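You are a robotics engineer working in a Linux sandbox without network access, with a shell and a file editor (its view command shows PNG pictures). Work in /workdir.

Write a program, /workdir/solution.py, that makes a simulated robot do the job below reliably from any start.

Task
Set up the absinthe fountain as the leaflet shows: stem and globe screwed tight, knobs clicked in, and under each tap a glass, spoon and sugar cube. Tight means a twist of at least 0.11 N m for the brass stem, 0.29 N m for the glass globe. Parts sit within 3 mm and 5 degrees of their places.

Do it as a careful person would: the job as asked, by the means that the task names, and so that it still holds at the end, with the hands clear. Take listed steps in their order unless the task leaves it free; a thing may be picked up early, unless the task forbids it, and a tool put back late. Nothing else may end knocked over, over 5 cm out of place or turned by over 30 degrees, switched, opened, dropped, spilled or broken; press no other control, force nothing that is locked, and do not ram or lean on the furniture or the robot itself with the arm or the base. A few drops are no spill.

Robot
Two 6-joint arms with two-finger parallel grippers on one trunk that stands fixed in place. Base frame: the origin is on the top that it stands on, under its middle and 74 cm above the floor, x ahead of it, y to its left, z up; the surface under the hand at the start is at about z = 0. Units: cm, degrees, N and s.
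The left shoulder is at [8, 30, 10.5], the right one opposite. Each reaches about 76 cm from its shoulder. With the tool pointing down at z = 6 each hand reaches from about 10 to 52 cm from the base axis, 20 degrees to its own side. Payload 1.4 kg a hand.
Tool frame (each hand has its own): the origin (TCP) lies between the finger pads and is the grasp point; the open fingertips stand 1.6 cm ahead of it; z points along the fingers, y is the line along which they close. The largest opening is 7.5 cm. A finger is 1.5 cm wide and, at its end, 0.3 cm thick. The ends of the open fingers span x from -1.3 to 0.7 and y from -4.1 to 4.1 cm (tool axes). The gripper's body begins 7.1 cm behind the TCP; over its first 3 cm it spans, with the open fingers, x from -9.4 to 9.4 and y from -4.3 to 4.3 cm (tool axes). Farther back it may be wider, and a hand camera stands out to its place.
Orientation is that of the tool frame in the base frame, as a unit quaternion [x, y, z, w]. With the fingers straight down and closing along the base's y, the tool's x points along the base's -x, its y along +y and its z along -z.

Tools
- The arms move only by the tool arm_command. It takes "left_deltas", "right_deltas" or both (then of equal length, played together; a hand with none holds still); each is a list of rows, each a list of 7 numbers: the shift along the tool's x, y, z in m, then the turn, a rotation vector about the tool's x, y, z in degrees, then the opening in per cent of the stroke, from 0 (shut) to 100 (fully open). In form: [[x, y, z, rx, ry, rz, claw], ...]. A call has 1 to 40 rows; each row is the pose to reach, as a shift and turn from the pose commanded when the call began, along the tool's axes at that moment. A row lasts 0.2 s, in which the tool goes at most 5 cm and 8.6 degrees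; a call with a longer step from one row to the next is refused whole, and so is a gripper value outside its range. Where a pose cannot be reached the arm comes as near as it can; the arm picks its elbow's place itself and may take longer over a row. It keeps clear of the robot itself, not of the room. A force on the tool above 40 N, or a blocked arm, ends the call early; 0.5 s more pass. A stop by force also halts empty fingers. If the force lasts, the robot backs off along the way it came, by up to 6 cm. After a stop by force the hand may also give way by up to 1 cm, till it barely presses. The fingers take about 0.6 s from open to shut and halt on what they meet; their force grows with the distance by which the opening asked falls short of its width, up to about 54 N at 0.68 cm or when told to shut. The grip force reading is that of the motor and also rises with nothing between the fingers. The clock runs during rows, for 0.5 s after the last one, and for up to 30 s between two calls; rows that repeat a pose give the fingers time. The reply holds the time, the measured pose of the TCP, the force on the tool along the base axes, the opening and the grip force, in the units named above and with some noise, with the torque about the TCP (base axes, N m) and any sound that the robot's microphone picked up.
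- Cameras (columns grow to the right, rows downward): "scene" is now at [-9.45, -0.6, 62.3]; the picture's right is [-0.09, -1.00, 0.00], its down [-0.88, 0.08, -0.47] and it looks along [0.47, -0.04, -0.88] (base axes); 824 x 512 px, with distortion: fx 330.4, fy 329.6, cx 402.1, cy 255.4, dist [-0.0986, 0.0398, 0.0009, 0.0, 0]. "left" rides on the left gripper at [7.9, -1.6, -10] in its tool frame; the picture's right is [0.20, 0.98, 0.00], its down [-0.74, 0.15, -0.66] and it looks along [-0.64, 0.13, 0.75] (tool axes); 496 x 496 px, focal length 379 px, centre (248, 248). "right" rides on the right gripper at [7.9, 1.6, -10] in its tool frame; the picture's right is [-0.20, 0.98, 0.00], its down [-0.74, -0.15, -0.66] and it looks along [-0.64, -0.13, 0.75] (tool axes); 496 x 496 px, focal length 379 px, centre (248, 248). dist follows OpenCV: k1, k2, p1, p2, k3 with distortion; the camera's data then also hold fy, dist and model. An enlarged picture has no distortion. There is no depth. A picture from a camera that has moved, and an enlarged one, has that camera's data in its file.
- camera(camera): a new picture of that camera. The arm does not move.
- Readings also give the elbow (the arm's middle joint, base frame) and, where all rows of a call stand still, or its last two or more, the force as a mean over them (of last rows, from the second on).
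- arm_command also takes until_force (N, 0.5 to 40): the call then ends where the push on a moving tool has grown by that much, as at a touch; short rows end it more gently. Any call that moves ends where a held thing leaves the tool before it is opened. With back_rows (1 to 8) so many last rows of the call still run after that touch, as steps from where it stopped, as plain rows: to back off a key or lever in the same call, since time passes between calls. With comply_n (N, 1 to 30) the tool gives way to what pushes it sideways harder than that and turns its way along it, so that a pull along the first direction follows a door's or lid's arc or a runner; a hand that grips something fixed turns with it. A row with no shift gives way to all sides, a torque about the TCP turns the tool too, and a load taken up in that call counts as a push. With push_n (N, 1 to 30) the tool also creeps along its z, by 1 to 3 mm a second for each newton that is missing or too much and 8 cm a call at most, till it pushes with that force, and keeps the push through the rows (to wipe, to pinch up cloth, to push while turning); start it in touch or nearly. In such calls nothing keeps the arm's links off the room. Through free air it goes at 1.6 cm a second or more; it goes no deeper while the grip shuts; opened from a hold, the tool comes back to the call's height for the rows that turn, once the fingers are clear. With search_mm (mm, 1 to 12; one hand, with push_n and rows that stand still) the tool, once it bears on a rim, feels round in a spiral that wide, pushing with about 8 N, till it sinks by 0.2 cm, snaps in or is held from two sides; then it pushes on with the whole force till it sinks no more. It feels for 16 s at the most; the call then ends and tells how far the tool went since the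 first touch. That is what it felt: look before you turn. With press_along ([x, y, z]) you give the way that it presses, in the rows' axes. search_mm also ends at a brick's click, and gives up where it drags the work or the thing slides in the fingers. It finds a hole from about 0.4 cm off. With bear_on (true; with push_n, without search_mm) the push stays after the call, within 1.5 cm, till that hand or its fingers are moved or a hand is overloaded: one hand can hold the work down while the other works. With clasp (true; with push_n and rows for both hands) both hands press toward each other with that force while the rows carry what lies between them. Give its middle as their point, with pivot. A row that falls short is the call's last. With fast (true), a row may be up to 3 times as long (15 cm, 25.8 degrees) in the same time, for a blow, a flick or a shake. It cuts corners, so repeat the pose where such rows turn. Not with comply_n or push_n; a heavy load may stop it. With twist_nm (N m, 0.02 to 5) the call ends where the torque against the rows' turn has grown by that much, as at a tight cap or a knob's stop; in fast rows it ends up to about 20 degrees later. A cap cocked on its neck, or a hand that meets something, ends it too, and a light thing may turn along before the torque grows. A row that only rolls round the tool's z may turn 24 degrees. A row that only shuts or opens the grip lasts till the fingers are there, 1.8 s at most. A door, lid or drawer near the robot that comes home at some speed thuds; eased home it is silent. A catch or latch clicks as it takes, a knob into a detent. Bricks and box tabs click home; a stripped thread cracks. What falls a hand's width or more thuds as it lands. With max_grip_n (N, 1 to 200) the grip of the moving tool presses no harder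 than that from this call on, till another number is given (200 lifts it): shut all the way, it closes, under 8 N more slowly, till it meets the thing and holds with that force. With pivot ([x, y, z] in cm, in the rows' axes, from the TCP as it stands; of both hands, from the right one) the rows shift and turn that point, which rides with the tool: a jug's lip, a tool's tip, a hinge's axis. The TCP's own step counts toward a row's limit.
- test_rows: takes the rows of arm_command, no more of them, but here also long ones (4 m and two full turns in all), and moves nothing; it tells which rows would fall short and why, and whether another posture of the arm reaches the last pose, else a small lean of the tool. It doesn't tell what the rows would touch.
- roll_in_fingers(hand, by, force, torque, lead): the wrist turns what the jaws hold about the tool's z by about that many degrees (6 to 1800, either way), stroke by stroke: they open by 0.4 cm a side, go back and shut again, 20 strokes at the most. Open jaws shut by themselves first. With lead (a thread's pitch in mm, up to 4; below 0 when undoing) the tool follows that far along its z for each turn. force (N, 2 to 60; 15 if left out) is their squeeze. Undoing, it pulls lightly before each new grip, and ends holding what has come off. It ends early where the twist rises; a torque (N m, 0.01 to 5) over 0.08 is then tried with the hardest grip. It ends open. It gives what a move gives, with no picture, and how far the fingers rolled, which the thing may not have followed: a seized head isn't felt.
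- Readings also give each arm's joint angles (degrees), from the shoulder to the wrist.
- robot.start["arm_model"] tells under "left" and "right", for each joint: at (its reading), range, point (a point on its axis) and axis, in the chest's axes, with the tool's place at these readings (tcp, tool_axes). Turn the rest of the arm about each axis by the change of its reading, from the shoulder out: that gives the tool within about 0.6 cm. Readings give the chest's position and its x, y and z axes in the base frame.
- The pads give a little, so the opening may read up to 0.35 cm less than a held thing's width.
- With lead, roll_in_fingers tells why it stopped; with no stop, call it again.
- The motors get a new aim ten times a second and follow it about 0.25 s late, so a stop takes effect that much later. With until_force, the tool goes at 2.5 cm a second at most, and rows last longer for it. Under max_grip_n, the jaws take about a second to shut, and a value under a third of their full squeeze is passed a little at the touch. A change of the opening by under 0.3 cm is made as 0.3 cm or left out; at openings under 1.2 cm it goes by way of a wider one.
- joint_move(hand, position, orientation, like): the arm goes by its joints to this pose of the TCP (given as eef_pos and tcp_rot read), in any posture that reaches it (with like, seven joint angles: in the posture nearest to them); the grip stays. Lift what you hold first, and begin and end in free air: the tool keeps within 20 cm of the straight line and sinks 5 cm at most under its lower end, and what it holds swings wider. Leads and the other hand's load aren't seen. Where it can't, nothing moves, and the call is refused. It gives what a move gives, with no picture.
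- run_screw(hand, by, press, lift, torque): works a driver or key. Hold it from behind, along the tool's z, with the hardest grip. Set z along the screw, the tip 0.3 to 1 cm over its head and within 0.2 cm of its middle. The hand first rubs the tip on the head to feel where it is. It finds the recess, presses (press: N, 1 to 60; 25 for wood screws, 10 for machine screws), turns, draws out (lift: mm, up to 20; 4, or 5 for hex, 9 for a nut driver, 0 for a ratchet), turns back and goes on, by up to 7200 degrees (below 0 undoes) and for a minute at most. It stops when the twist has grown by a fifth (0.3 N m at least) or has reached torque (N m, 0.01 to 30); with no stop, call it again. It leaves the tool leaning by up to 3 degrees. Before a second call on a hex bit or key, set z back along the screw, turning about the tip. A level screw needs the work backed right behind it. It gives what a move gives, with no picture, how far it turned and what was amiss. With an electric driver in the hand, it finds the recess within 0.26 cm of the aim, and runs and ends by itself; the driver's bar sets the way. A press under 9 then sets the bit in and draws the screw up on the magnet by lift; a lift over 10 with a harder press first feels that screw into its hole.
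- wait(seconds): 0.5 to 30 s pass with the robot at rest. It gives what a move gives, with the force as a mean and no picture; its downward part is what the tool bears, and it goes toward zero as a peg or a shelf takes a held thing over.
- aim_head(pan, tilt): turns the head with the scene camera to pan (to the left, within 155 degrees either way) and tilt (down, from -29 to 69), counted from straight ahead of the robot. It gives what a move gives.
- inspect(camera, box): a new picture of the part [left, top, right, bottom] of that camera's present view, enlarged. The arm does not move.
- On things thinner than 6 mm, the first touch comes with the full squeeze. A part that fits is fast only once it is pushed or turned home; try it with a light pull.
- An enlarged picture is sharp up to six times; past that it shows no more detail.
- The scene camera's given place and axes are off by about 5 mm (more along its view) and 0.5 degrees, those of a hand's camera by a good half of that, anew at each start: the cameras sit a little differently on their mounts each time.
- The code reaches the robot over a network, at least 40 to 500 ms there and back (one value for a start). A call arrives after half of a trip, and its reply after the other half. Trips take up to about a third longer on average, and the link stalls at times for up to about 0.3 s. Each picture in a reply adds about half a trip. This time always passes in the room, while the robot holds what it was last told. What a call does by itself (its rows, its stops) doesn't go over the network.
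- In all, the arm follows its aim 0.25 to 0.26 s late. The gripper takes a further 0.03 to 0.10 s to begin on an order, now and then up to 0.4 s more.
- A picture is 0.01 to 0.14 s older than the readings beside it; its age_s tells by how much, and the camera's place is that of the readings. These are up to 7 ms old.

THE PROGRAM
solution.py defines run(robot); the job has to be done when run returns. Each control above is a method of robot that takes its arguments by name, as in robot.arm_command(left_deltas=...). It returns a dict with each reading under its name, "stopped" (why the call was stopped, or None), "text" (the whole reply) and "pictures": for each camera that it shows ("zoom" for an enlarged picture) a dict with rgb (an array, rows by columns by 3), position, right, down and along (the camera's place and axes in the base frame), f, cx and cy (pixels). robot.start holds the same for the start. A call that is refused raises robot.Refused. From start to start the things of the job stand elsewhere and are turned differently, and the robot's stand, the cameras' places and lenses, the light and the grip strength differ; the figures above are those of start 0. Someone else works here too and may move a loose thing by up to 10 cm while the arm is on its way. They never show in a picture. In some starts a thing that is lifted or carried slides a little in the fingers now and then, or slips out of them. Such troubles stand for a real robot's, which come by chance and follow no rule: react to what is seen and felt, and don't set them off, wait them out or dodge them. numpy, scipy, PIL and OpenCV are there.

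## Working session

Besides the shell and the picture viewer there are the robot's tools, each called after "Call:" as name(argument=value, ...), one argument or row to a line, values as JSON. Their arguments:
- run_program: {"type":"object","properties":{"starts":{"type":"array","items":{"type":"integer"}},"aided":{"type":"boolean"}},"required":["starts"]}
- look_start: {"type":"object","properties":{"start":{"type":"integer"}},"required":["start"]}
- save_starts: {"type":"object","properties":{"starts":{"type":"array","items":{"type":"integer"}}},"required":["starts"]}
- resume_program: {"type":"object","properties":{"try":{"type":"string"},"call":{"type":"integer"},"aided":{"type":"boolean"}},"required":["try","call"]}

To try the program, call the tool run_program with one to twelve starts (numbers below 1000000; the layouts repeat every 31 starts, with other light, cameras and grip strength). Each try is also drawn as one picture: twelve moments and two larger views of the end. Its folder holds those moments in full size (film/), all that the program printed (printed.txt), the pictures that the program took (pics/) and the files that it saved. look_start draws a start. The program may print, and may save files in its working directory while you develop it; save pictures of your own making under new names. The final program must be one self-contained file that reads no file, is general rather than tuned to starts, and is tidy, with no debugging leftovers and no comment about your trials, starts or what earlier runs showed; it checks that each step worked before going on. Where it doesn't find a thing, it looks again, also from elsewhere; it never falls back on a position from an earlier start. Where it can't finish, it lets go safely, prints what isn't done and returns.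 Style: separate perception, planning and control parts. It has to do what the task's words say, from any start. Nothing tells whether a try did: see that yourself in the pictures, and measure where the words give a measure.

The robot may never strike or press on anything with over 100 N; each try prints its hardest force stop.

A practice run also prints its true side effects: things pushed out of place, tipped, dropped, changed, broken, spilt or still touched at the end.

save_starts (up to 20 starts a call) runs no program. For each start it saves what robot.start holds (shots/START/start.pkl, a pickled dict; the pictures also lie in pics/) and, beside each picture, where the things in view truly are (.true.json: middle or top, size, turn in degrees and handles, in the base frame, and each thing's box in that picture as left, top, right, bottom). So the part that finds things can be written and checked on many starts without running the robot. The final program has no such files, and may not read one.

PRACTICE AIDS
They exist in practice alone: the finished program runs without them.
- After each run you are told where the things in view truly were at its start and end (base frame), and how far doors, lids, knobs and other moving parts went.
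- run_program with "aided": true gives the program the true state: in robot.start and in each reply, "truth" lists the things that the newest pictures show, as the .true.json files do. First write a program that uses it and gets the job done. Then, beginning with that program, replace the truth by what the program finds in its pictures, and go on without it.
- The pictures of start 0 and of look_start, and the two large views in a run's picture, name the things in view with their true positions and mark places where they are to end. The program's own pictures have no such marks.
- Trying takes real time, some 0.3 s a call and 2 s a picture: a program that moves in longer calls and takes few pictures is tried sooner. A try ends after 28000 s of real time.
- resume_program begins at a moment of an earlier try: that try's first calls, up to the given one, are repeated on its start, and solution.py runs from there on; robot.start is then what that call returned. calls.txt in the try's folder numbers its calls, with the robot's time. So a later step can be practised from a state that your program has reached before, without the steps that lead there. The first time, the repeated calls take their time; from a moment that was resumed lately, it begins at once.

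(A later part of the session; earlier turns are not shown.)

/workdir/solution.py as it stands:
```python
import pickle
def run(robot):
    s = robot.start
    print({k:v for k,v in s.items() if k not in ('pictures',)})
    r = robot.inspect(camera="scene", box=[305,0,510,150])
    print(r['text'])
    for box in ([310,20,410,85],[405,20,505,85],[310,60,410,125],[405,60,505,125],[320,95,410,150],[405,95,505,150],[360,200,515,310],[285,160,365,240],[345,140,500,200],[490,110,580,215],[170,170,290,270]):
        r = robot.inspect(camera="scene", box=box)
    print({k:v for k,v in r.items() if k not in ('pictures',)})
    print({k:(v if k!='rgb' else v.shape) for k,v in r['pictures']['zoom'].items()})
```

View /workdir/pics/m0.png

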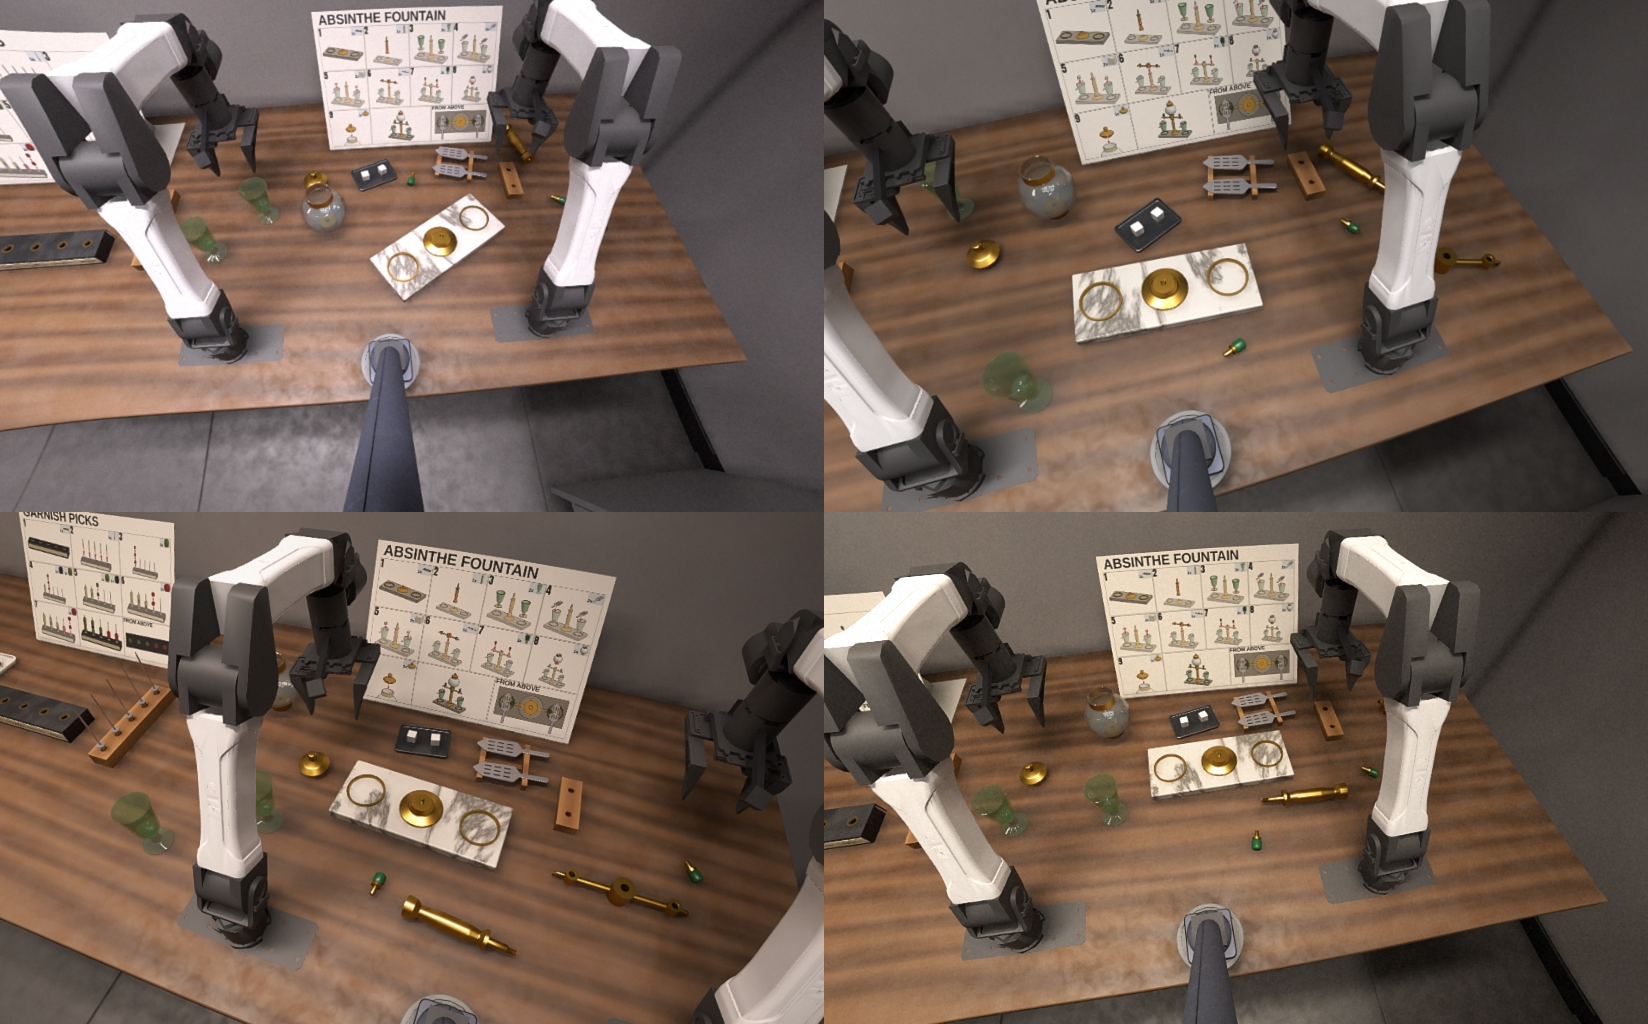

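View /workdir/pics/m1.png

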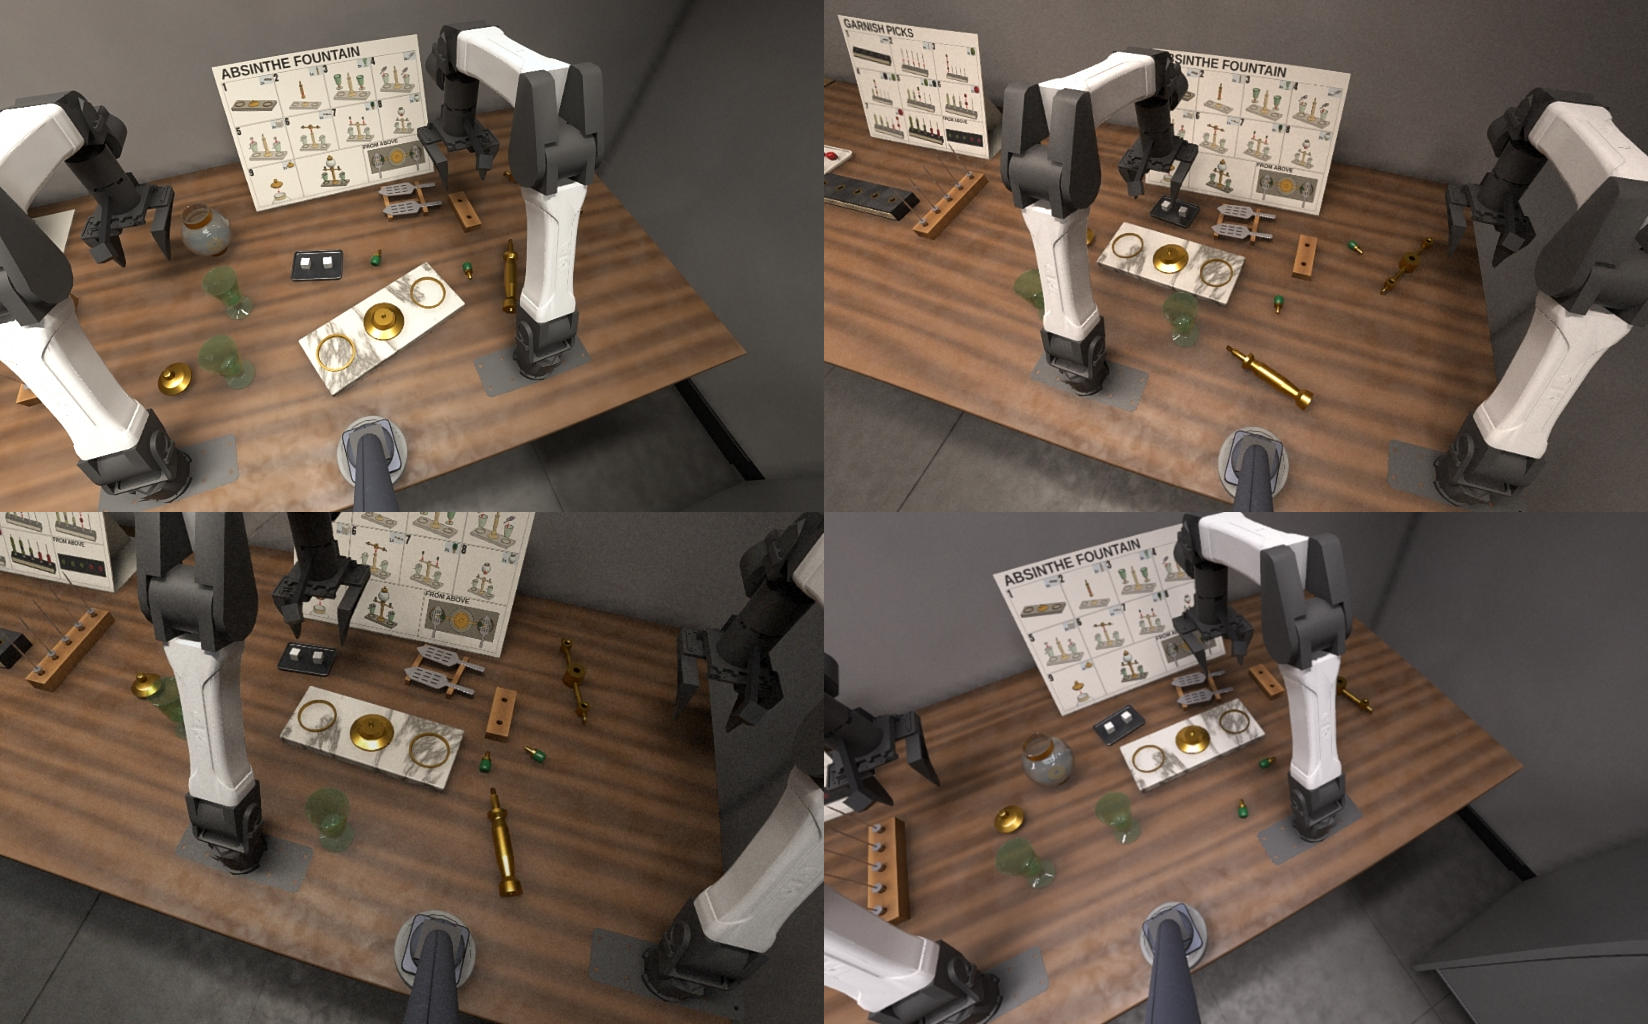

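View /workdir/pics/m2.png

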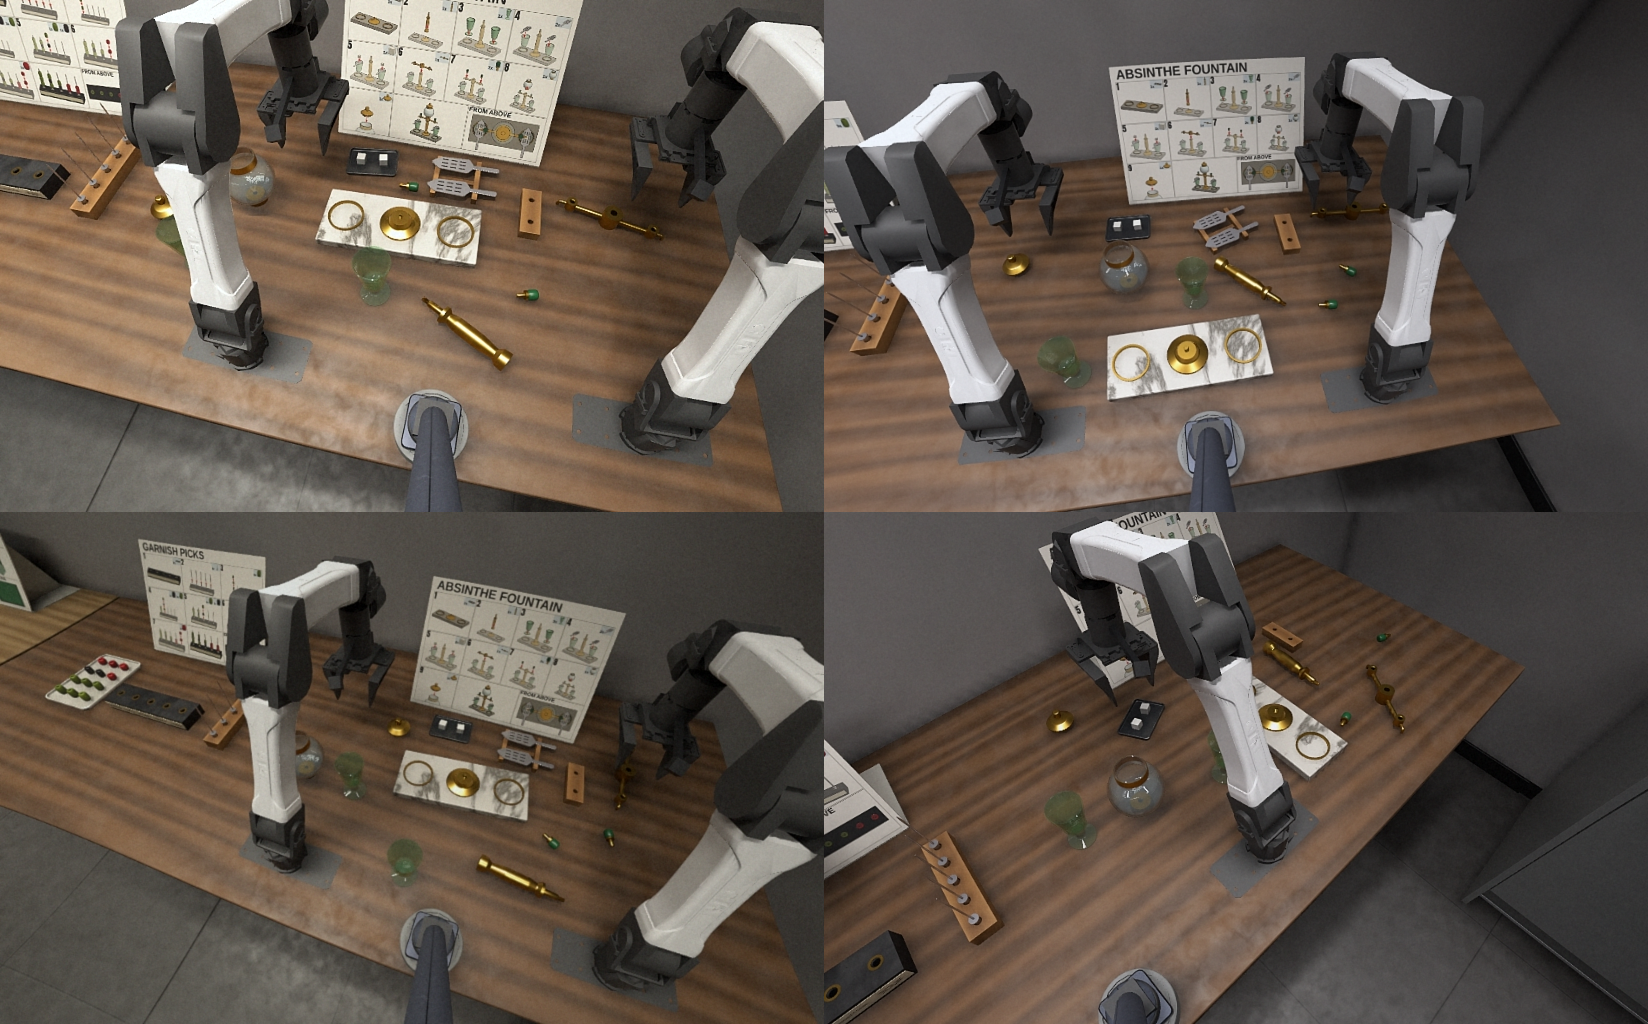

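```bash
cd /workdir; python3 - <<'EOF'
import pickle, numpy as np
np.set_printoptions(precision=3,suppress=True)
for s in range(16):
    d=pickle.load(open(f'shots/{s}/start.pkl','rb'))
    p=d['pictures']['scene']
    print(s,d['left_eef_pos'],d['right_eef_pos'],d['head pan, tilt'],p['position'],p['f'],p['rgb'].shape,p.get('dist'),d['pictures']['left']['f'],d['pictures']['right']['f'],d['pictures']['left']['rgb'].shape, d['chest position'])
    from scipy.spatial.transform import Rotation as R
    for h in ('left','right'):
        m=d['arm_model'][h]; P=np.array(m['point']); A=np.array(m['axis']); T=np.array(m['tool_axes']); tcp=np.array(m['tcp'])
        # wrist point
        M=np.c_[A[5],-A[6]]; st=np.linalg.lstsq(M,P[6]-P[5],rcond=None)[0]; W=P[5]+st[0]*A[5]
        Rt=R.from_quat(d[h+'_tcp_rot']).as_matrix(); c=d['pictures'][h]
        if s<5: print('   ',h,P[0],np.linalg.norm(P[3]-P[1]).round(2),np.linalg.norm(P[4]-P[3]).round(2),np.linalg.norm(W-P[4]).round(2),T@(tcp-W), 'fa',(np.degrees(np.arctan2(np.hypot(*(P[4]-P[3])[:2]),(P[4]-P[3])[2]))-m['at'][1]-m['at'][3]).round(2), Rt.T@(c['position']-d[h+'_eef_pos']), Rt.T@c['along'],Rt.T@c['right'])
print(d['pictures']['scene'].keys(), d.keys())
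EOF
```

```text
0 [39.67, 29.67, 11.72] [39.86, -29.69, 12.19] [-5.2, 62.1] [-9.45 -0.6  62.3 ] 330.4 (512, 824, 3) [-0.099  0.04   0.001  0.     0.   ] 378.9 378.9 (496, 496, 3) [0.0, 0.0, 10.5]
    left [ 6.   30.   -4.09] 26.41 25.22 7.4 [ 4.4    0.    16.637] fa -13.76 [  7.904  -1.511 -10.169] [-0.643  0.133  0.755] [ 0.202  0.979 -0.001]
    right [  6.   -30.    -4.09] 26.41 25.22 7.4 [ 4.404 -0.004 16.63 ] fa -13.76 [  8.007   1.752 -10.105] [-0.643 -0.134  0.754] [-0.204  0.979  0.   ]
1 [39.7, 29.66, 11.69] [39.51, -29.74, 12.27] [-16.8, 58.4] [-9.27 -2.03 62.74] 449.5 (512, 824, 3) [-0.099  0.04   0.001  0.     0.   ] 378.9 378.9 (496, 496, 3) [-0.02, 0.01, 10.5]
    left [ 6.   30.   -4.09] 26.4 25.22 7.4 [ 4.399 -0.004 16.631] fa -13.76 [  7.822  -1.751 -10.101] [-0.644  0.135  0.753] [ 0.202  0.979 -0.003]
    right [  6.   -30.    -4.09] 26.41 25.22 7.4 [ 4.399  0.002 16.635] fa -13.76 [  7.8     1.585 -10.103] [-0.644 -0.132  0.754] [-0.203  0.979 -0.002]
2 [39.74, 29.61, 11.62] [39.64, -29.68, 12.22] [18.0, 51.4] [-8.59  2.41 63.65] 457.2 (512, 824, 3) [-0.099  0.04   0.001  0.     0.   ] 378.9 378.9 (496, 496, 3) [-0.01, -0.02, 10.48]
    left [ 6.   30.   -4.09] 26.4 25.22 7.4 [ 4.4    0.001 16.63 ] fa -13.76 [  7.779  -1.556 -10.124] [-0.642  0.132  0.756] [0.202 0.979 0.001]
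    right [  6.   -30.    -4.09] 26.4 25.23 7.4 [ 4.4   -0.009 16.634] fa -13.77 [  7.865   1.731 -10.092] [-0.642 -0.134  0.755] [-0.204  0.979  0.001]
3 [39.66, 29.67, 12.81] [39.83, -29.65, 12.12] [-9.1, 56.8] [-8.87 -1.14 62.94] 373.5 (512, 824, 3) [-0.099  0.04   0.001  0.     0.   ] 378.9 378.9 (496, 496, 3) [0.0, 0.01, 10.5]
    left [ 6.   30.   -4.09] 26.4 25.22 7.4 [ 4.403 -0.004 16.629] fa -13.78 [  7.773  -1.631 -10.097] [-0.644  0.134  0.753] [ 0.203  0.979 -0.001]
    right [  6.   -30.    -4.09] 26.4 25.23 7.4 [ 4.395 -0.002 16.626] fa -13.76 [  7.827   1.715 -10.109] [-0.644 -0.133  0.753] [-0.202  0.979 -0.001]
4 [39.67, 29.7, 11.68] [39.64, -29.69, 12.19] [-17.8, 54.7] [-8.91 -2.27 63.2 ] 383.6 (512, 824, 3) [-0.099  0.04   0.001  0.     0.   ] 378.9 378.9 (496, 496, 3) [-0.0, -0.0, 10.49]
    left [ 6.   30.   -4.09] 26.4 25.22 7.41 [ 4.398 -0.001 16.627] fa -13.78 [  7.825  -1.554 -10.101] [-0.643  0.133  0.754] [0.202 0.979 0.   ]
    right [  6.   -30.    -4.09] 26.41 25.23 7.4 [ 4.405 -0.002 16.626] fa -13.75 [  7.849   1.725 -10.093] [-0.643 -0.132  0.755] [-0.201  0.98   0.   ]
5 [39.28, 29.75, 11.14] [39.79, -29.69, 12.76] [15.6, 53.1] [-8.66  2.04 63.42] 379.7 (512, 824, 3) [-0.099  0.04   0.001  0.     0.   ] 378.9 378.9 (496, 496, 3) [-0.01, -0.0, 10.5]
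6 [39.7, 29.65, 11.8] [39.64, -29.7, 12.29] [16.3, 59.7] [-9.39  1.93 62.59] 457.4 (512, 824, 3) [-0.099  0.04   0.001  0.     0.   ] 378.9 378.9 (496, 496, 3) [-0.02, 0.0, 10.5]
7 [39.42, 29.68, 12.05] [39.5, -29.68, 12.29] [-28.6, 58.3] [-9.82 -3.37 62.75] 364.8 (512, 824, 3) [-0.099  0.04   0.001  0.     0.   ] 378.9 378.9 (496, 496, 3) [0.01, -0.0, 10.49]
8 [39.2, 29.66, 11.81] [39.64, -29.67, 12.25] [12.1, 58.9] [-9.18  1.47 62.69] 427.2 (512, 824, 3) [-0.099  0.04   0.001  0.     0.   ] 378.9 378.9 (496, 496, 3) [-0.01, 0.01, 10.5]
9 [39.77, 29.65, 12.07] [39.81, -29.65, 11.0] [-7.9, 54.2] [-8.57 -1.03 63.28] 366.7 (512, 824, 3) [-0.099  0.04   0.001  0.     0.   ] 378.9 378.9 (496, 496, 3) [-0.01, 0.01, 10.51]
10 [39.68, 29.65, 11.63] [39.67, -29.67, 12.21] [18.7, 54.9] [-8.96  2.38 63.19] 334.6 (512, 824, 3) [-0.099  0.04   0.001  0.     0.   ] 378.9 378.9 (496, 496, 3) [0.0, -0.0, 10.49]
11 [39.66, 29.64, 11.67] [39.63, -29.65, 12.22] [-43.1, 54.6] [-10.56  -5.1   63.22] 411.6 (512, 824, 3) [-0.099  0.04   0.001  0.     0.   ] 378.9 378.9 (496, 496, 3) [0.01, 0.01, 10.5]
12 [39.77, 29.65, 11.02] [39.86, -29.65, 12.1] [-8.7, 59.3] [-9.16 -1.05 62.64] 340.9 (512, 824, 3) [-0.099  0.04   0.001  0.     0.   ] 378.9 378.9 (496, 496, 3) [0.0, -0.0, 10.51]
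13 [39.65, 29.71, 11.65] [39.68, -29.68, 12.2] [20.6, 57.5] [-9.32  2.51 62.86] 443.3 (512, 824, 3) [-0.099  0.04   0.001  0.     0.   ] 378.9 378.9 (496, 496, 3) [-0.0, -0.01, 10.51]
14 [39.67, 29.94, 11.65] [39.64, -29.65, 12.19] [10.3, 53.4] [-8.54  1.36 63.38] 457.1 (512, 824, 3) [-0.099  0.04   0.001  0.     0.   ] 378.9 378.9 (496, 496, 3) [-0.01, -0.0, 10.52]
15 [39.65, 29.69, 11.73] [39.64, -29.66, 12.31] [-3.6, 55.5] [-8.66 -0.46 63.1 ] 344.1 (512, 824, 3) [-0.099  0.04   0.001  0.     0.   ] 378.9 378.9 (496, 496, 3) [-0.0, -0.01, 10.49]
dict_keys(['position', 'right', 'down', 'along', 'f', 'cx', 'cy', 'fy', 'dist', 'model', 'age_s', 'rgb']) dict_keys(['stopped', 'text', 'time_s', 'left_eef_pos', 'left_tcp_rot', 'left_contact_force', 'left_torque', 'left_width', 'left_finger_force', 'left_joint angles', 'left_elbow', 'right_eef_pos', 'right_tcp_rot', 'right_contact_force', 'right_torque', 'right_width', 'right_finger_force', 'right_joint angles', 'right_elbow', 'chest position', 'chest axes', 'head pan, tilt', 'pictures', 'arm_model'])
```

```bash
mkdir -p /workdir/src /workdir/exp; cd /workdir; cat > src/kin0.py <<'EOF'
import numpy as np, time, pickle, math
from scipy.spatial.transform import Rotation as Rot
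np.set_printoptions(precision=2,suppress=True,linewidth=200)
SIDE={'left':1,'right':-1}
def rx(a): c,s=math.cos(math.radians(a)),math.sin(math.radians(a)); return np.array([[1,0,0],[0,c,-s],[0,s,c]])
def ry(a): c,s=math.cos(math.radians(a)),math.sin(math.radians(a)); return np.array([[c,0,s],[0,1,0],[-s,0,c]])
def rz(a): c,s=math.cos(math.radians(a)),math.sin(math.radians(a)); return np.array([[c,-s,0],[s,c,0],[0,0,1]])
def pose(R,p):
    T=np.eye(4); T[:3,:3]=R; T[:3,3]=p; return T
def canon(hand,j):
    s=-SIDE[hand]; return np.array([s*j[0],j[1],j[3],j[4],s*(j[5]-90),s*j[6]])
def fk(hand,q):
    A=rz(q[0]); phi=q[1]+q[2]+q[3]
    R=A@ry(phi)@rx(q[4])@rz(q[5])
    w=np.array([6,30*SIDE[hand],10.5])+A@(np.array([2,0,0])+ry(q[1])@[0,0,26.4]+ry(q[1]+q[2])@[-6,0,24.5]+ry(phi)@[0,0,7.4])
    return pose(R,w+R@[4.4,0,16.63])
def ik(hand,T):
    R=T[:3,:3]; w=T[:3,3]-R@[4.4,0,16.63]-[6,30*SIDE[hand],10.5]
    a=math.degrees(math.atan2(w[1],w[0])); M=rz(-a)@R
    b=-math.degrees(math.asin(M[1,2])); phi=math.degrees(math.atan2(M[0,2],M[2,2])); 
    if phi<-60: phi+=360
    c=math.degrees(math.atan2(M[1,0],M[1,1]))
    r=math.hypot(w[0],w[1])-2-7.4*math.sin(math.radians(phi)); h=w[2]-7.4*math.cos(math.radians(phi))
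    L1,L2=26.4,math.hypot(6,24.5); k=(r*r+h*h-L1*L1-L2*L2)/(2*L1*L2)
    if abs(k)>1: return None
    e=math.acos(k); q2=math.degrees(math.atan2(r,h)-math.atan2(L2*math.sin(e),L1+L2*math.cos(e)))
    q3=math.degrees(e+math.atan2(6,24.5))
    return np.array([a,q2,q3,phi-q2-q3,b,c])
class Bot:
    def __init__(s,robot):
        s.r=robot; s.last=robot.start; s.cmd={h:s.T(h) for h in SIDE}; s.grip={h:s.last[h+'_width']/7.5*100 for h in SIDE}
        s.grip={h:min(100,max(0,g)) for h,g in s.grip.items()}
        s.log=[]
    def T(s,h): return pose(Rot.from_quat(s.last[h+'_tcp_rot']).as_matrix(),s.last[h+'_eef_pos'])
    def q(s,h): return canon(h,s.last[h+'_joint angles'])
    def call(s,name,**k):
        t=time.time(); r=getattr(s.r,name)(**k)
        if 'left_eef_pos' in r: s.last=r
        s.log.append((name,k,r,time.time()-t)); return r
    def rows(s,h,Ts,grip=None):
        if grip is not None: s.grip[h]=grip
        out=[]
        for T in Ts:
            D=np.linalg.inv(s.cmd[h])@T
            out.append([*(D[:3,3]/100),*np.degrees(Rot.from_matrix(D[:3,:3]).as_rotvec()),s.grip[h]])
        return [[float(x) for x in r] for r in out]
    def play(s,paths,grip=None,**k):
        n=max(map(len,paths.values())); paths={h:p+[p[-1]]*(n-len(p)) for h,p in paths.items()}
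        for i in range(0,n,40):
            r=s.call('arm_command',**{h+'_deltas':s.rows(h,p[i:i+40],grip) for h,p in paths.items()},**k)
            for h,p in paths.items(): s.cmd[h]=p[i:i+40][-1]
            if r['stopped']:
                print('STOPPED',r['stopped']); 
                for h in paths: s.cmd[h]=s.T(h)
                return r
        return r
    def jpath(s,h,q1,sp=4.,sr=7.):
        q0=ik(h,s.cmd[h]); q1=np.array(q1,float)
        n=1
        while True:
            Ts=[fk(h,q0+(q1-q0)*i/n) for i in range(n+1)]
            if all(np.linalg.norm(a[:3,3]-b[:3,3])<sp and np.degrees(Rot.from_matrix(a[:3,:3].T@b[:3,:3]).magnitude())<sr for a,b in zip(Ts,Ts[1:])): return Ts[1:]
            n+=1
    def lpath(s,h,T1,sp=2.,sr=6.,T0=None):
        T0=s.cmd[h] if T0 is None else T0; rv=Rot.from_matrix(T0[:3,:3].T@T1[:3,:3]).as_rotvec()
        n=int(max(np.linalg.norm(T1[:3,3]-T0[:3,3])/sp,np.degrees(np.linalg.norm(rv))/sr))+1
        return [pose(T0[:3,:3]@Rot.from_rotvec(rv*i/n).as_matrix(),T0[:3,3]+(T1[:3,3]-T0[:3,3])*i/n) for i in range(1,n+1)]
def project(c,P):
    d=np.atleast_2d(P)-c['position']; x,y,z=d@c['right'],d@c['down'],d@c['along']; x=x/z;y=y/z
    if 'dist' in c:
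        k1,k2,p1,p2,k3=c['dist']; r=x*x+y*y; f=1+k1*r+k2*r*r+k3*r**3
        x,y=x*f+2*p1*x*y+p2*(r+2*x*x),y*f+p1*(r+2*y*y)+2*p2*x*y
    return np.c_[c['f']*x+c['cx'],c.get('fy',c['f'])*y+c['cy']]
EOF
cat > exp/e1.py <<'EOF'
def run(robot):
    import os,sys
    print(os.getcwd(), os.cpu_count())
    t=time.time(); a=np.random.rand(500,500); [a@a for _ in range(20)]; print('matmul',time.time()-t)
    b=Bot(robot)
    for h in SIDE: print(b.q(h), ik(h,b.T(h)), fk(h,b.q(h))-b.T(h))
    r=b.play({h:b.jpath(h,[0,-10,80,40,0,0]) for h in SIDE})
    print(r['text']); print(r.keys(), r['pictures'].keys())
    r=b.play({h:b.jpath(h,[0,-70,120,-20,0,0]) for h in SIDE})
    print(r['text'])
    for h in SIDE: print(b.cmd[h],b.T(h),b.q(h))
    r=b.call('wait',seconds=1); print(r['text'])
    r=b.call('aim_head',pan=18,tilt=51); print(r['text'],r['pictures'].keys())
    r=b.call('camera',camera='scene'); print(r['text'])
    c=r['pictures']['scene']; H,W=c['rgb'].shape[:2]
    tr=r['truth']
    for t in tr:
        if t['name'] in ('pick block','cocktail pick'): continue
        u,v=project(c,np.array(t['centre']))[0]; d=np.linalg.norm(t['centre']-c['position']); w=max(max(t['size'])*0.8*c['f']/d,43)
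        box=[int(max(0,u-w*1.2)),int(max(0,v-w*.75)),int(min(W,u+w*1.2)),int(min(H,v+w*.75))]
        try:
            r=b.call('inspect',camera='scene',box=box); print(len(b.log),t['name'],box,r['text'],r['pictures']['zoom']['rgb'].shape)
        except robot.Refused as e: print(e)
    r=b.call('test_rows',right_deltas=[[0,0,.5,0,0,0,100]]); print(r['text'])
    for pan,tilt in ((-60,30),(-120,30),(60,30),(120,30),(0,20)):
        b.call('aim_head',pan=pan,tilt=tilt)
    print([(l[0],round(l[3],2)) for l in b.log])
    pickle.dump(b.log,open('log.pkl','wb'))
EOF
cat src/kin0.py exp/e1.py > solution.py
```

```text
(no output)
```

Call:
run_program(
  starts=[2],
  aided=true,
)

```text
start 2: the program ran to its end; ended at 30 s after 24 calls; force stops 0; side effects: none; picture: runs/003_start2/film.png
truly, at the start (base frame, cm): marble base middle [31.5, 11.7, 2.6], turned -94.0 degrees; brass crossarm middle [26.8, -20.5, 1.5], turned -92.0 degrees; brass lid middle [35.5, 32.8, 1.9], turned -38.0 degrees; absinthe glass middle [22.8, 35.2, 5.0], turned 62.0 degrees; slotted spoon middle [43.6, -1.0, 1.7], turned 5.0 degrees; sugar cube middle [47.0, 18.0, 1.2], turned -87.0 degrees; absinthe glass middle [13.4, 50.7, 5.0], turned -136.0 degrees; slotted spoon middle [49.3, -0.5, 1.7], turned 5.0 degrees; sugar cube middle [47.6, 13.7, 1.2], turned -77.0 degrees; brass stem middle [14.5, 1.1, 1.5], turned -97.0 degrees; green tap knob middle [33.9, -31.6, 0.9], turned -76.0 degrees; green tap knob middle [17.5, 14.3, 0.9], turned -77.0 degrees; glass globe middle [48.4, 46.1, 5.6], turned 120.0 degrees; sugar dish middle [47.3, 15.8, 0.4], turned -82.0 degrees; small wooden block middle [40.5, -11.5, 1.0], turned 0.0 degrees; fountain leaflet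 middle [64.5, 10.8, 13.3], turned -89.0 degrees
truly, at the end (base frame, cm): marble base middle [31.5, 11.7, 2.6], turned -94.0 degrees; brass lid middle [35.5, 32.8, 1.9], turned -38.0 degrees; sugar cube middle [47.0, 18.0, 1.2], turned -87.0 degrees; slotted spoon middle [49.3, -0.5, 1.7], turned 5.0 degrees; sugar cube middle [47.6, 13.7, 1.2], turned -77.0 degrees; glass globe middle [48.4, 46.1, 5.6], turned 120.0 degrees
-2.5, 0.7]
left_torque: [0.02, 0.0, -0.06]
left_width: 7.49
left_finger_force: 0.1
left_joint angles: [1.2, -69.8, 0.0, 120.0, -20.1, 90.4, -0.8]
left_elbow: [-16.78, 30.5, 19.61]
right_eef_pos: [14.08, -29.96, 58.4]
right_tcp_rot: [-0.001, 0.262, -0.001, 0.965]
right_contact_force: [-0.4, 0.8, 0.9]
right_torque: [-0.01, 0.02, 0.0]
right_width: 7.49
right_finger_force: 0.1
right_joint angles: [-0.8, -69.9, 0.0, 120.0, -19.7, 89.6, 0.6]
right_elbow: [-16.81, -29.69, 19.59]
chest position: [-0.01, -0.02, 10.48]
chest axes: [[1.0, 0.0, 0.0], [0.0, 1.0, 0.0], [0.0, 0.0, 1.0]]
head pan, tilt: [18.0, 51.0] dict_keys([])
taken
6 marble base [257, 192, 591, 400] 2.40 times; it has an f, cx and cy of its own (511, 824, 3)
7 brass crossarm [506, 307, 744, 455] 3.21 times; it has an f, cx and cy of its own (511, 824, 3)
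8 brass lid [263, 217, 366, 282] 7.77 times; it has an f, cx and cy of its own (511, 824, 3)
9 absinthe glass [205, 255, 323, 329] 6.75 times; it has an f, cx and cy of its own (511, 824, 3)
10 slotted spoon [442, 218, 584, 306] 5.69 times; it has an f, cx and cy of its own (511, 824, 3)
11 sugar cube [363, 193, 466, 258] 7.81 times; it has an f, cx and cy of its own (511, 824, 3)
12 absinthe glass [91, 279, 202, 349] 6.82 times; it has an f, cx and cy of its own (511, 824, 3)
13 slotted spoon [448, 196, 583, 280] 5.97 times; it has an f, cx and cy of its own (511, 824, 3)
14 sugar cube [386, 196, 489, 261] 7.80 times; it has an f, cx and cy of its own (511, 824, 3)
15 brass stem [355, 350, 570, 485] 3.58 times; it has an f, cx and cy of its own (511, 824, 3)
16 green tap knob [645, 328, 748, 393] 7.20 times; it has an f, cx and cy of its own (511, 824, 3)
17 green tap knob [328, 341, 431, 405] 7.78 times; it has an f, cx and cy of its own (511, 824, 3)
18 glass globe [225, 139, 331, 206] 7.36 times; it has an f, cx and cy of its own (511, 824, 3)
right hand would fall short: row 1 (row 1: the arm is stretched; short by 24.3 cm and 0.0 degrees; no clear posture reaches the last pose from here)
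[('arm_command', 0.97), ('arm_command', 1.04), ('wait', 0.69), ('aim_head', 0.34), ('camera', 0.63), ('inspect', 0.59), ('inspect', 0.49), ('inspect', 0.55), ('inspect', 0.6), ('inspect', 0.58), ('inspect', 0.55), ('inspect', 0.59), ('inspect', 0.59), ('inspect', 0.52), ('inspect', 0.59), ('inspect', 0.71), ('inspect', 0.53), ('inspect', 0.6), ('test_rows', 0.19), ('aim_head', 0.5), ('aim_head', 0.48), ('aim_head', 1.01), ('aim_head', 0.46), ('aim_head', 0.97)]
```

```bash
cd /workdir; ls runs/002*/ runs/002*/pics | tr '\n' ' '; cat runs/002*/printed.txt
```

```text
ls: cannot access 'runs/002*/': No such file or directory
ls: cannot access 'runs/002*/pics': No such file or directory
cat: 'runs/002*/printed.txt': No such file or directory
```

```bash
cd /workdir; ls -la runs/003*/ | tr '\n' ' '; ls runs/003*/pics | tr '\n' ' '; head -c 5000 runs/003*/printed.txt
```

```text
total 18372 drwxr-xr-x 4 agent agent     4096 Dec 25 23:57 . drwxr-xr-x 4 agent agent     4096 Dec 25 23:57 .. -rw-r--r-- 1 agent agent      431 Jan  1  1970 calls.txt drwxr-xr-x 2 agent agent     4096 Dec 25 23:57 film -rw-r--r-- 1 agent agent  1010785 Jan  1  1970 film.png -rw-r--r-- 1 agent agent 17761985 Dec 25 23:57 log.pkl drwxr-xr-x 2 agent agent     4096 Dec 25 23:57 pics -rw-r--r-- 1 agent agent     6579 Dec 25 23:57 printed.txt -rw-r--r-- 1 agent agent     5566 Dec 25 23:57 solution.py 000_left.json 000_left.png 000_right.json 000_right.png 000_scene.json 000_scene.png 006_scene.json 006_scene.png 007_zoom.json 007_zoom.png 008_zoom.json 008_zoom.png 009_zoom.json 009_zoom.png 010_zoom.json 010_zoom.png 011_zoom.json 011_zoom.png 012_zoom.json 012_zoom.png 013_zoom.json 013_zoom.png 014_zoom.json 014_zoom.png 015_zoom.json 015_zoom.png 016_zoom.json 016_zoom.png 018_zoom.json 018_zoom.png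 019_zoom.json 019_zoom.png 020_zoom.json 020_zoom.png /workdir/runs/003_start2 2
matmul 0.1168050765991211
[-0.4 25.1 75.9 79.6  0.4 -0.3] [-0.45 25.07 75.99 79.52  0.35 -0.33] [[ 0.   -0.   -0.    0.  ]
 [-0.   -0.   -0.    0.02]
 [ 0.   -0.    0.    0.02]
 [ 0.    0.    0.    0.  ]]
[ 0.4 25.9 73.7 82.  -0.2  0.4] [ 0.38 25.85 73.67 81.97 -0.24  0.37] [[ 0.    0.   -0.   -0.02]
 [ 0.    0.   -0.    0.  ]
 [ 0.   -0.    0.   -0.04]
 [ 0.    0.    0.    0.  ]]
time_s: 3.1
left_eef_pos: [45.65, 30.05, 37.68]
left_tcp_rot: [0.001, 0.823, 0.0, 0.568]
left_contact_force: [4.7, -0.4, 4.8]
left_torque: [-0.04, 0.11, 0.0]
left_width: 7.49
left_finger_force: 0.0
left_joint angles: [-0.1, -9.5, 0.0, 80.0, 40.3, 89.9, -0.1]
left_elbow: [3.62, 30.01, 36.49]
right_eef_pos: [45.37, -30.12, 38.31]
right_tcp_rot: [0.0, 0.821, 0.002, 0.571]
right_contact_force: [-2.7, 1.7, -3.8]
right_torque: [0.02, -0.07, -0.07]
right_width: 7.49
right_finger_force: 0.0
right_joint angles: [-0.4, -9.8, 0.0, 79.2, 40.9, 89.4, -0.1]
right_elbow: [3.48, -29.99, 36.51]
left joints allow a turn about the tool's z of: [120.0, -120.0]
right joints allow a turn about the tool's z of: [120.0, -120.0]
chest position: [-0.01, -0.02, 10.48]
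chest axes: [[1.0, 0.0, 0.0], [0.0, 1.0, 0.0], [0.0, 0.0, 1.0]]
head pan, tilt: [18.0, 51.4]
dict_keys(['stopped', 'text', 'time_s', 'left_eef_pos', 'left_tcp_rot', 'left_contact_force', 'left_torque', 'left_width', 'left_finger_force', 'left_joint angles', 'left_elbow', 'right_eef_pos', 'right_tcp_rot', 'right_contact_force', 'right_torque', 'right_width', 'right_finger_force', 'right_joint angles', 'right_elbow', "left joints allow a turn about the tool's z of", "right joints allow a turn about the tool's z of", 'chest position', 'chest axes', 'head pan, tilt', 'truth', 'pictures']) dict_keys([])
time_s: 6.5
left_eef_pos: [14.18, 29.65, 58.52]
left_tcp_rot: [0.006, 0.261, -0.01, 0.965]
left_contact_force: [-0.7, -2.6, 1.6]
left_torque: [0.02, 0.09, -0.02]
left_width: 7.49
left_finger_force: 0.1
left_joint angles: [0.4, -69.6, 0.0, 119.9, -20.1, 89.1, 0.6]
left_elbow: [-16.71, 30.11, 19.7]
right_eef_pos: [14.11, -29.92, 58.45]
right_tcp_rot: [0.0, 0.264, 0.001, 0.965]
right_contact_force: [-0.9, -2.2, 2.0]
right_torque: [0.0, 0.03, -0.03]
right_width: 7.49
right_finger_force: 0.0
right_joint angles: [-1.1, -69.8, 0.0, 119.7, -19.3, 89.4, 1.1]
right_elbow: [-16.79, -29.49, 19.61]
left joints allow a turn about the tool's z of: [130.0, -130.0]
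right joints allow a turn about the tool's z of: [130.0, -130.0]
chest position: [-0.01, -0.02, 10.48]
chest axes: [[1.0, 0.0, 0.0], [0.0, 1.0, 0.0], [0.0, 0.0, 1.0]]
head pan, tilt: [18.0, 51.4]
[[ 0.87  0.    0.5  13.93]
 [ 0.    1.    0.   30.  ]
 [-0.5   0.    0.87 58.48]
 [ 0.    0.    0.    1.  ]] [[ 0.86  0.02  0.5  14.18]
 [-0.02  1.   -0.02 29.65]
 [-0.5   0.01  0.86 58.52]
 [ 0.    0.    0.    1.  ]] [ -0.4 -69.6 119.9 -20.1   0.9  -0.6]
[[  0.87   0.     0.5   13.93]
 [  0.     1.     0.   -30.  ]
 [ -0.5    0.     0.87  58.48]
 [  0.     0.     0.     1.  ]] [[  0.86  -0.     0.51  14.11]
 [  0.     1.     0.   -29.92]
 [ -0.51   0.     0.86  58.45]
 [  0.     0.     0.     1.  ]] [ -1.1 -69.8 119.7 -19.3  -0.6   1.1]
time_s: 8.4
left_eef_pos: [14.1, 30.01, 58.5]
left_tcp_rot: [0.001, 0.26, -0.002, 0.966]
left_contact_force: [0.3, -3.1, 1.4]
left_mean force: [0.12, -2.38, 1.78]
left_torque: [0.0, 0.03, -0.03]
left_width: 7.49
left_finger_force: 0.0
left_joint angles: [1.2, -69.8, 0.0, 119.9, -20.1, 90.4, -0.8]
left_elbow: [-16.78, 30.5, 19.61]
right_eef_pos: [14.08, -29.96, 58.41]
right_tcp_rot: [-0.001, 0.262, -0.001, 0.965]
right_contact_force: [0.5, -0.7, 0.4]
right_mean force: [-0.07, 0.59, 1.16]
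right_torque: [0.0, 0.04, 0.03]
right_width: 7.49
right_finger_force: 0.0
right_joint angles: [-0.8, -69.9, 0.0, 120.0, -19.7, 89.6, 0.6]
right_elbow: [-16.81, -29.69, 19.59]
chest position: [-0.01, -0.02, 10.48]
chest axes: [[1.0, 0.0, 0.0], [0.0, 1.0, 0.0], [0.0, 0.0, 1.0]]
head pan, tilt: [18.0, 51.4]
time_s: 9.7
left_eef_pos: [14.1, 30.01, 58.5]
left_tcp_rot: [0.001, 0.26, -0.002, 0.965]
left_contact_force: [0.7, -2.5, 0.7]
left_torque: [0.02, 0.0, -0.06]
left_width: 7.49
left_finger_force: 0.1
left_joint angles: [1.2, -69.8, 0.0, 120.0, -20.1, 90.4, -0.8]
left_elbow: [-16.78, 30.5, 19.61]
right_eef_pos: [14.08, -29.96, 58.4]
right_tcp_rot: [-0.001, 0.262, -0.001, 0.965]
right_contact_force: [-0.4, 0.8, 0.9]
right_torque: [-0.01, 0.02, 0.0]
right_width: 7.49
right_finger_force: 0.1
right_joint angles: [-0.8, -69.9, 0.0, 120.0, -19.7, 89.6, 0.6]
right_elbow: [-16.81, -29.69, 19.59]
chest position: [-0.01, -0.02, 10.48]
chest axes: [[1.0, 0.0, 0.0], [0.0, 1.0, 0.0], [0.0, 0.0, 1.0]]
head pan, tilt: [18.0, 51.0] dict_keys([])
taken
6 marble base [257, 192, 591, 400] 2.40 times; it has an f, cx and cy of its own (511, 824, 3)
7 brass crossarm [506, 307, 744, 455] 3.21 times; it has an f, cx and cy of its own (511, 824, 3)
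8 brass lid [263, 217, 366, 282] 7.77 times; it has an f, cx and cy of its own (511, 824, 3)
9 absin
```

```bash
cd /workdir; cat > mont.py <<'EOF'
import sys
from PIL import Image, ImageDraw
def mont(files,out,cols=2,w=824):
    ims=[Image.open(f).convert('RGB') if isinstance(f,str) else Image.fromarray(f) for f in files]
    ims=[i.resize((w,int(i.height*w/i.width)),Image.LANCZOS) if i.width!=w else i for i in ims]
    h=max(i.height for i in ims); rows=(len(ims)+cols-1)//cols
    M=Image.new('RGB',(cols*w,rows*h))
    for k,i in enumerate(ims):
        M.paste(i,((k%cols)*w,(k//cols)*h))
        ImageDraw.Draw(M).text(((k%cols)*w+3,(k//cols)*h+3),files[k].split('/')[-1][:-4] if isinstance(files[k],str) else str(k),fill=(255,255,0))
    M.save(out)
if __name__=='__main__':
    mont(sys.argv[4:],sys.argv[1],int(sys.argv[2]),int(sys.argv[3]))
EOF
P=runs/003_start2/pics; python3 mont.py pics/a.png 2 824 $P/006_scene.png $P/007_zoom.png $P/008_zoom.png $P/016_zoom.png;  python3 mont.py pics/b.png 3 550 $P/009_zoom.png $P/010_zoom.png $P/011_zoom.png $P/012_zoom.png $P/019_zoom.png $P/020_zoom.png
```

```text
(no output)
```

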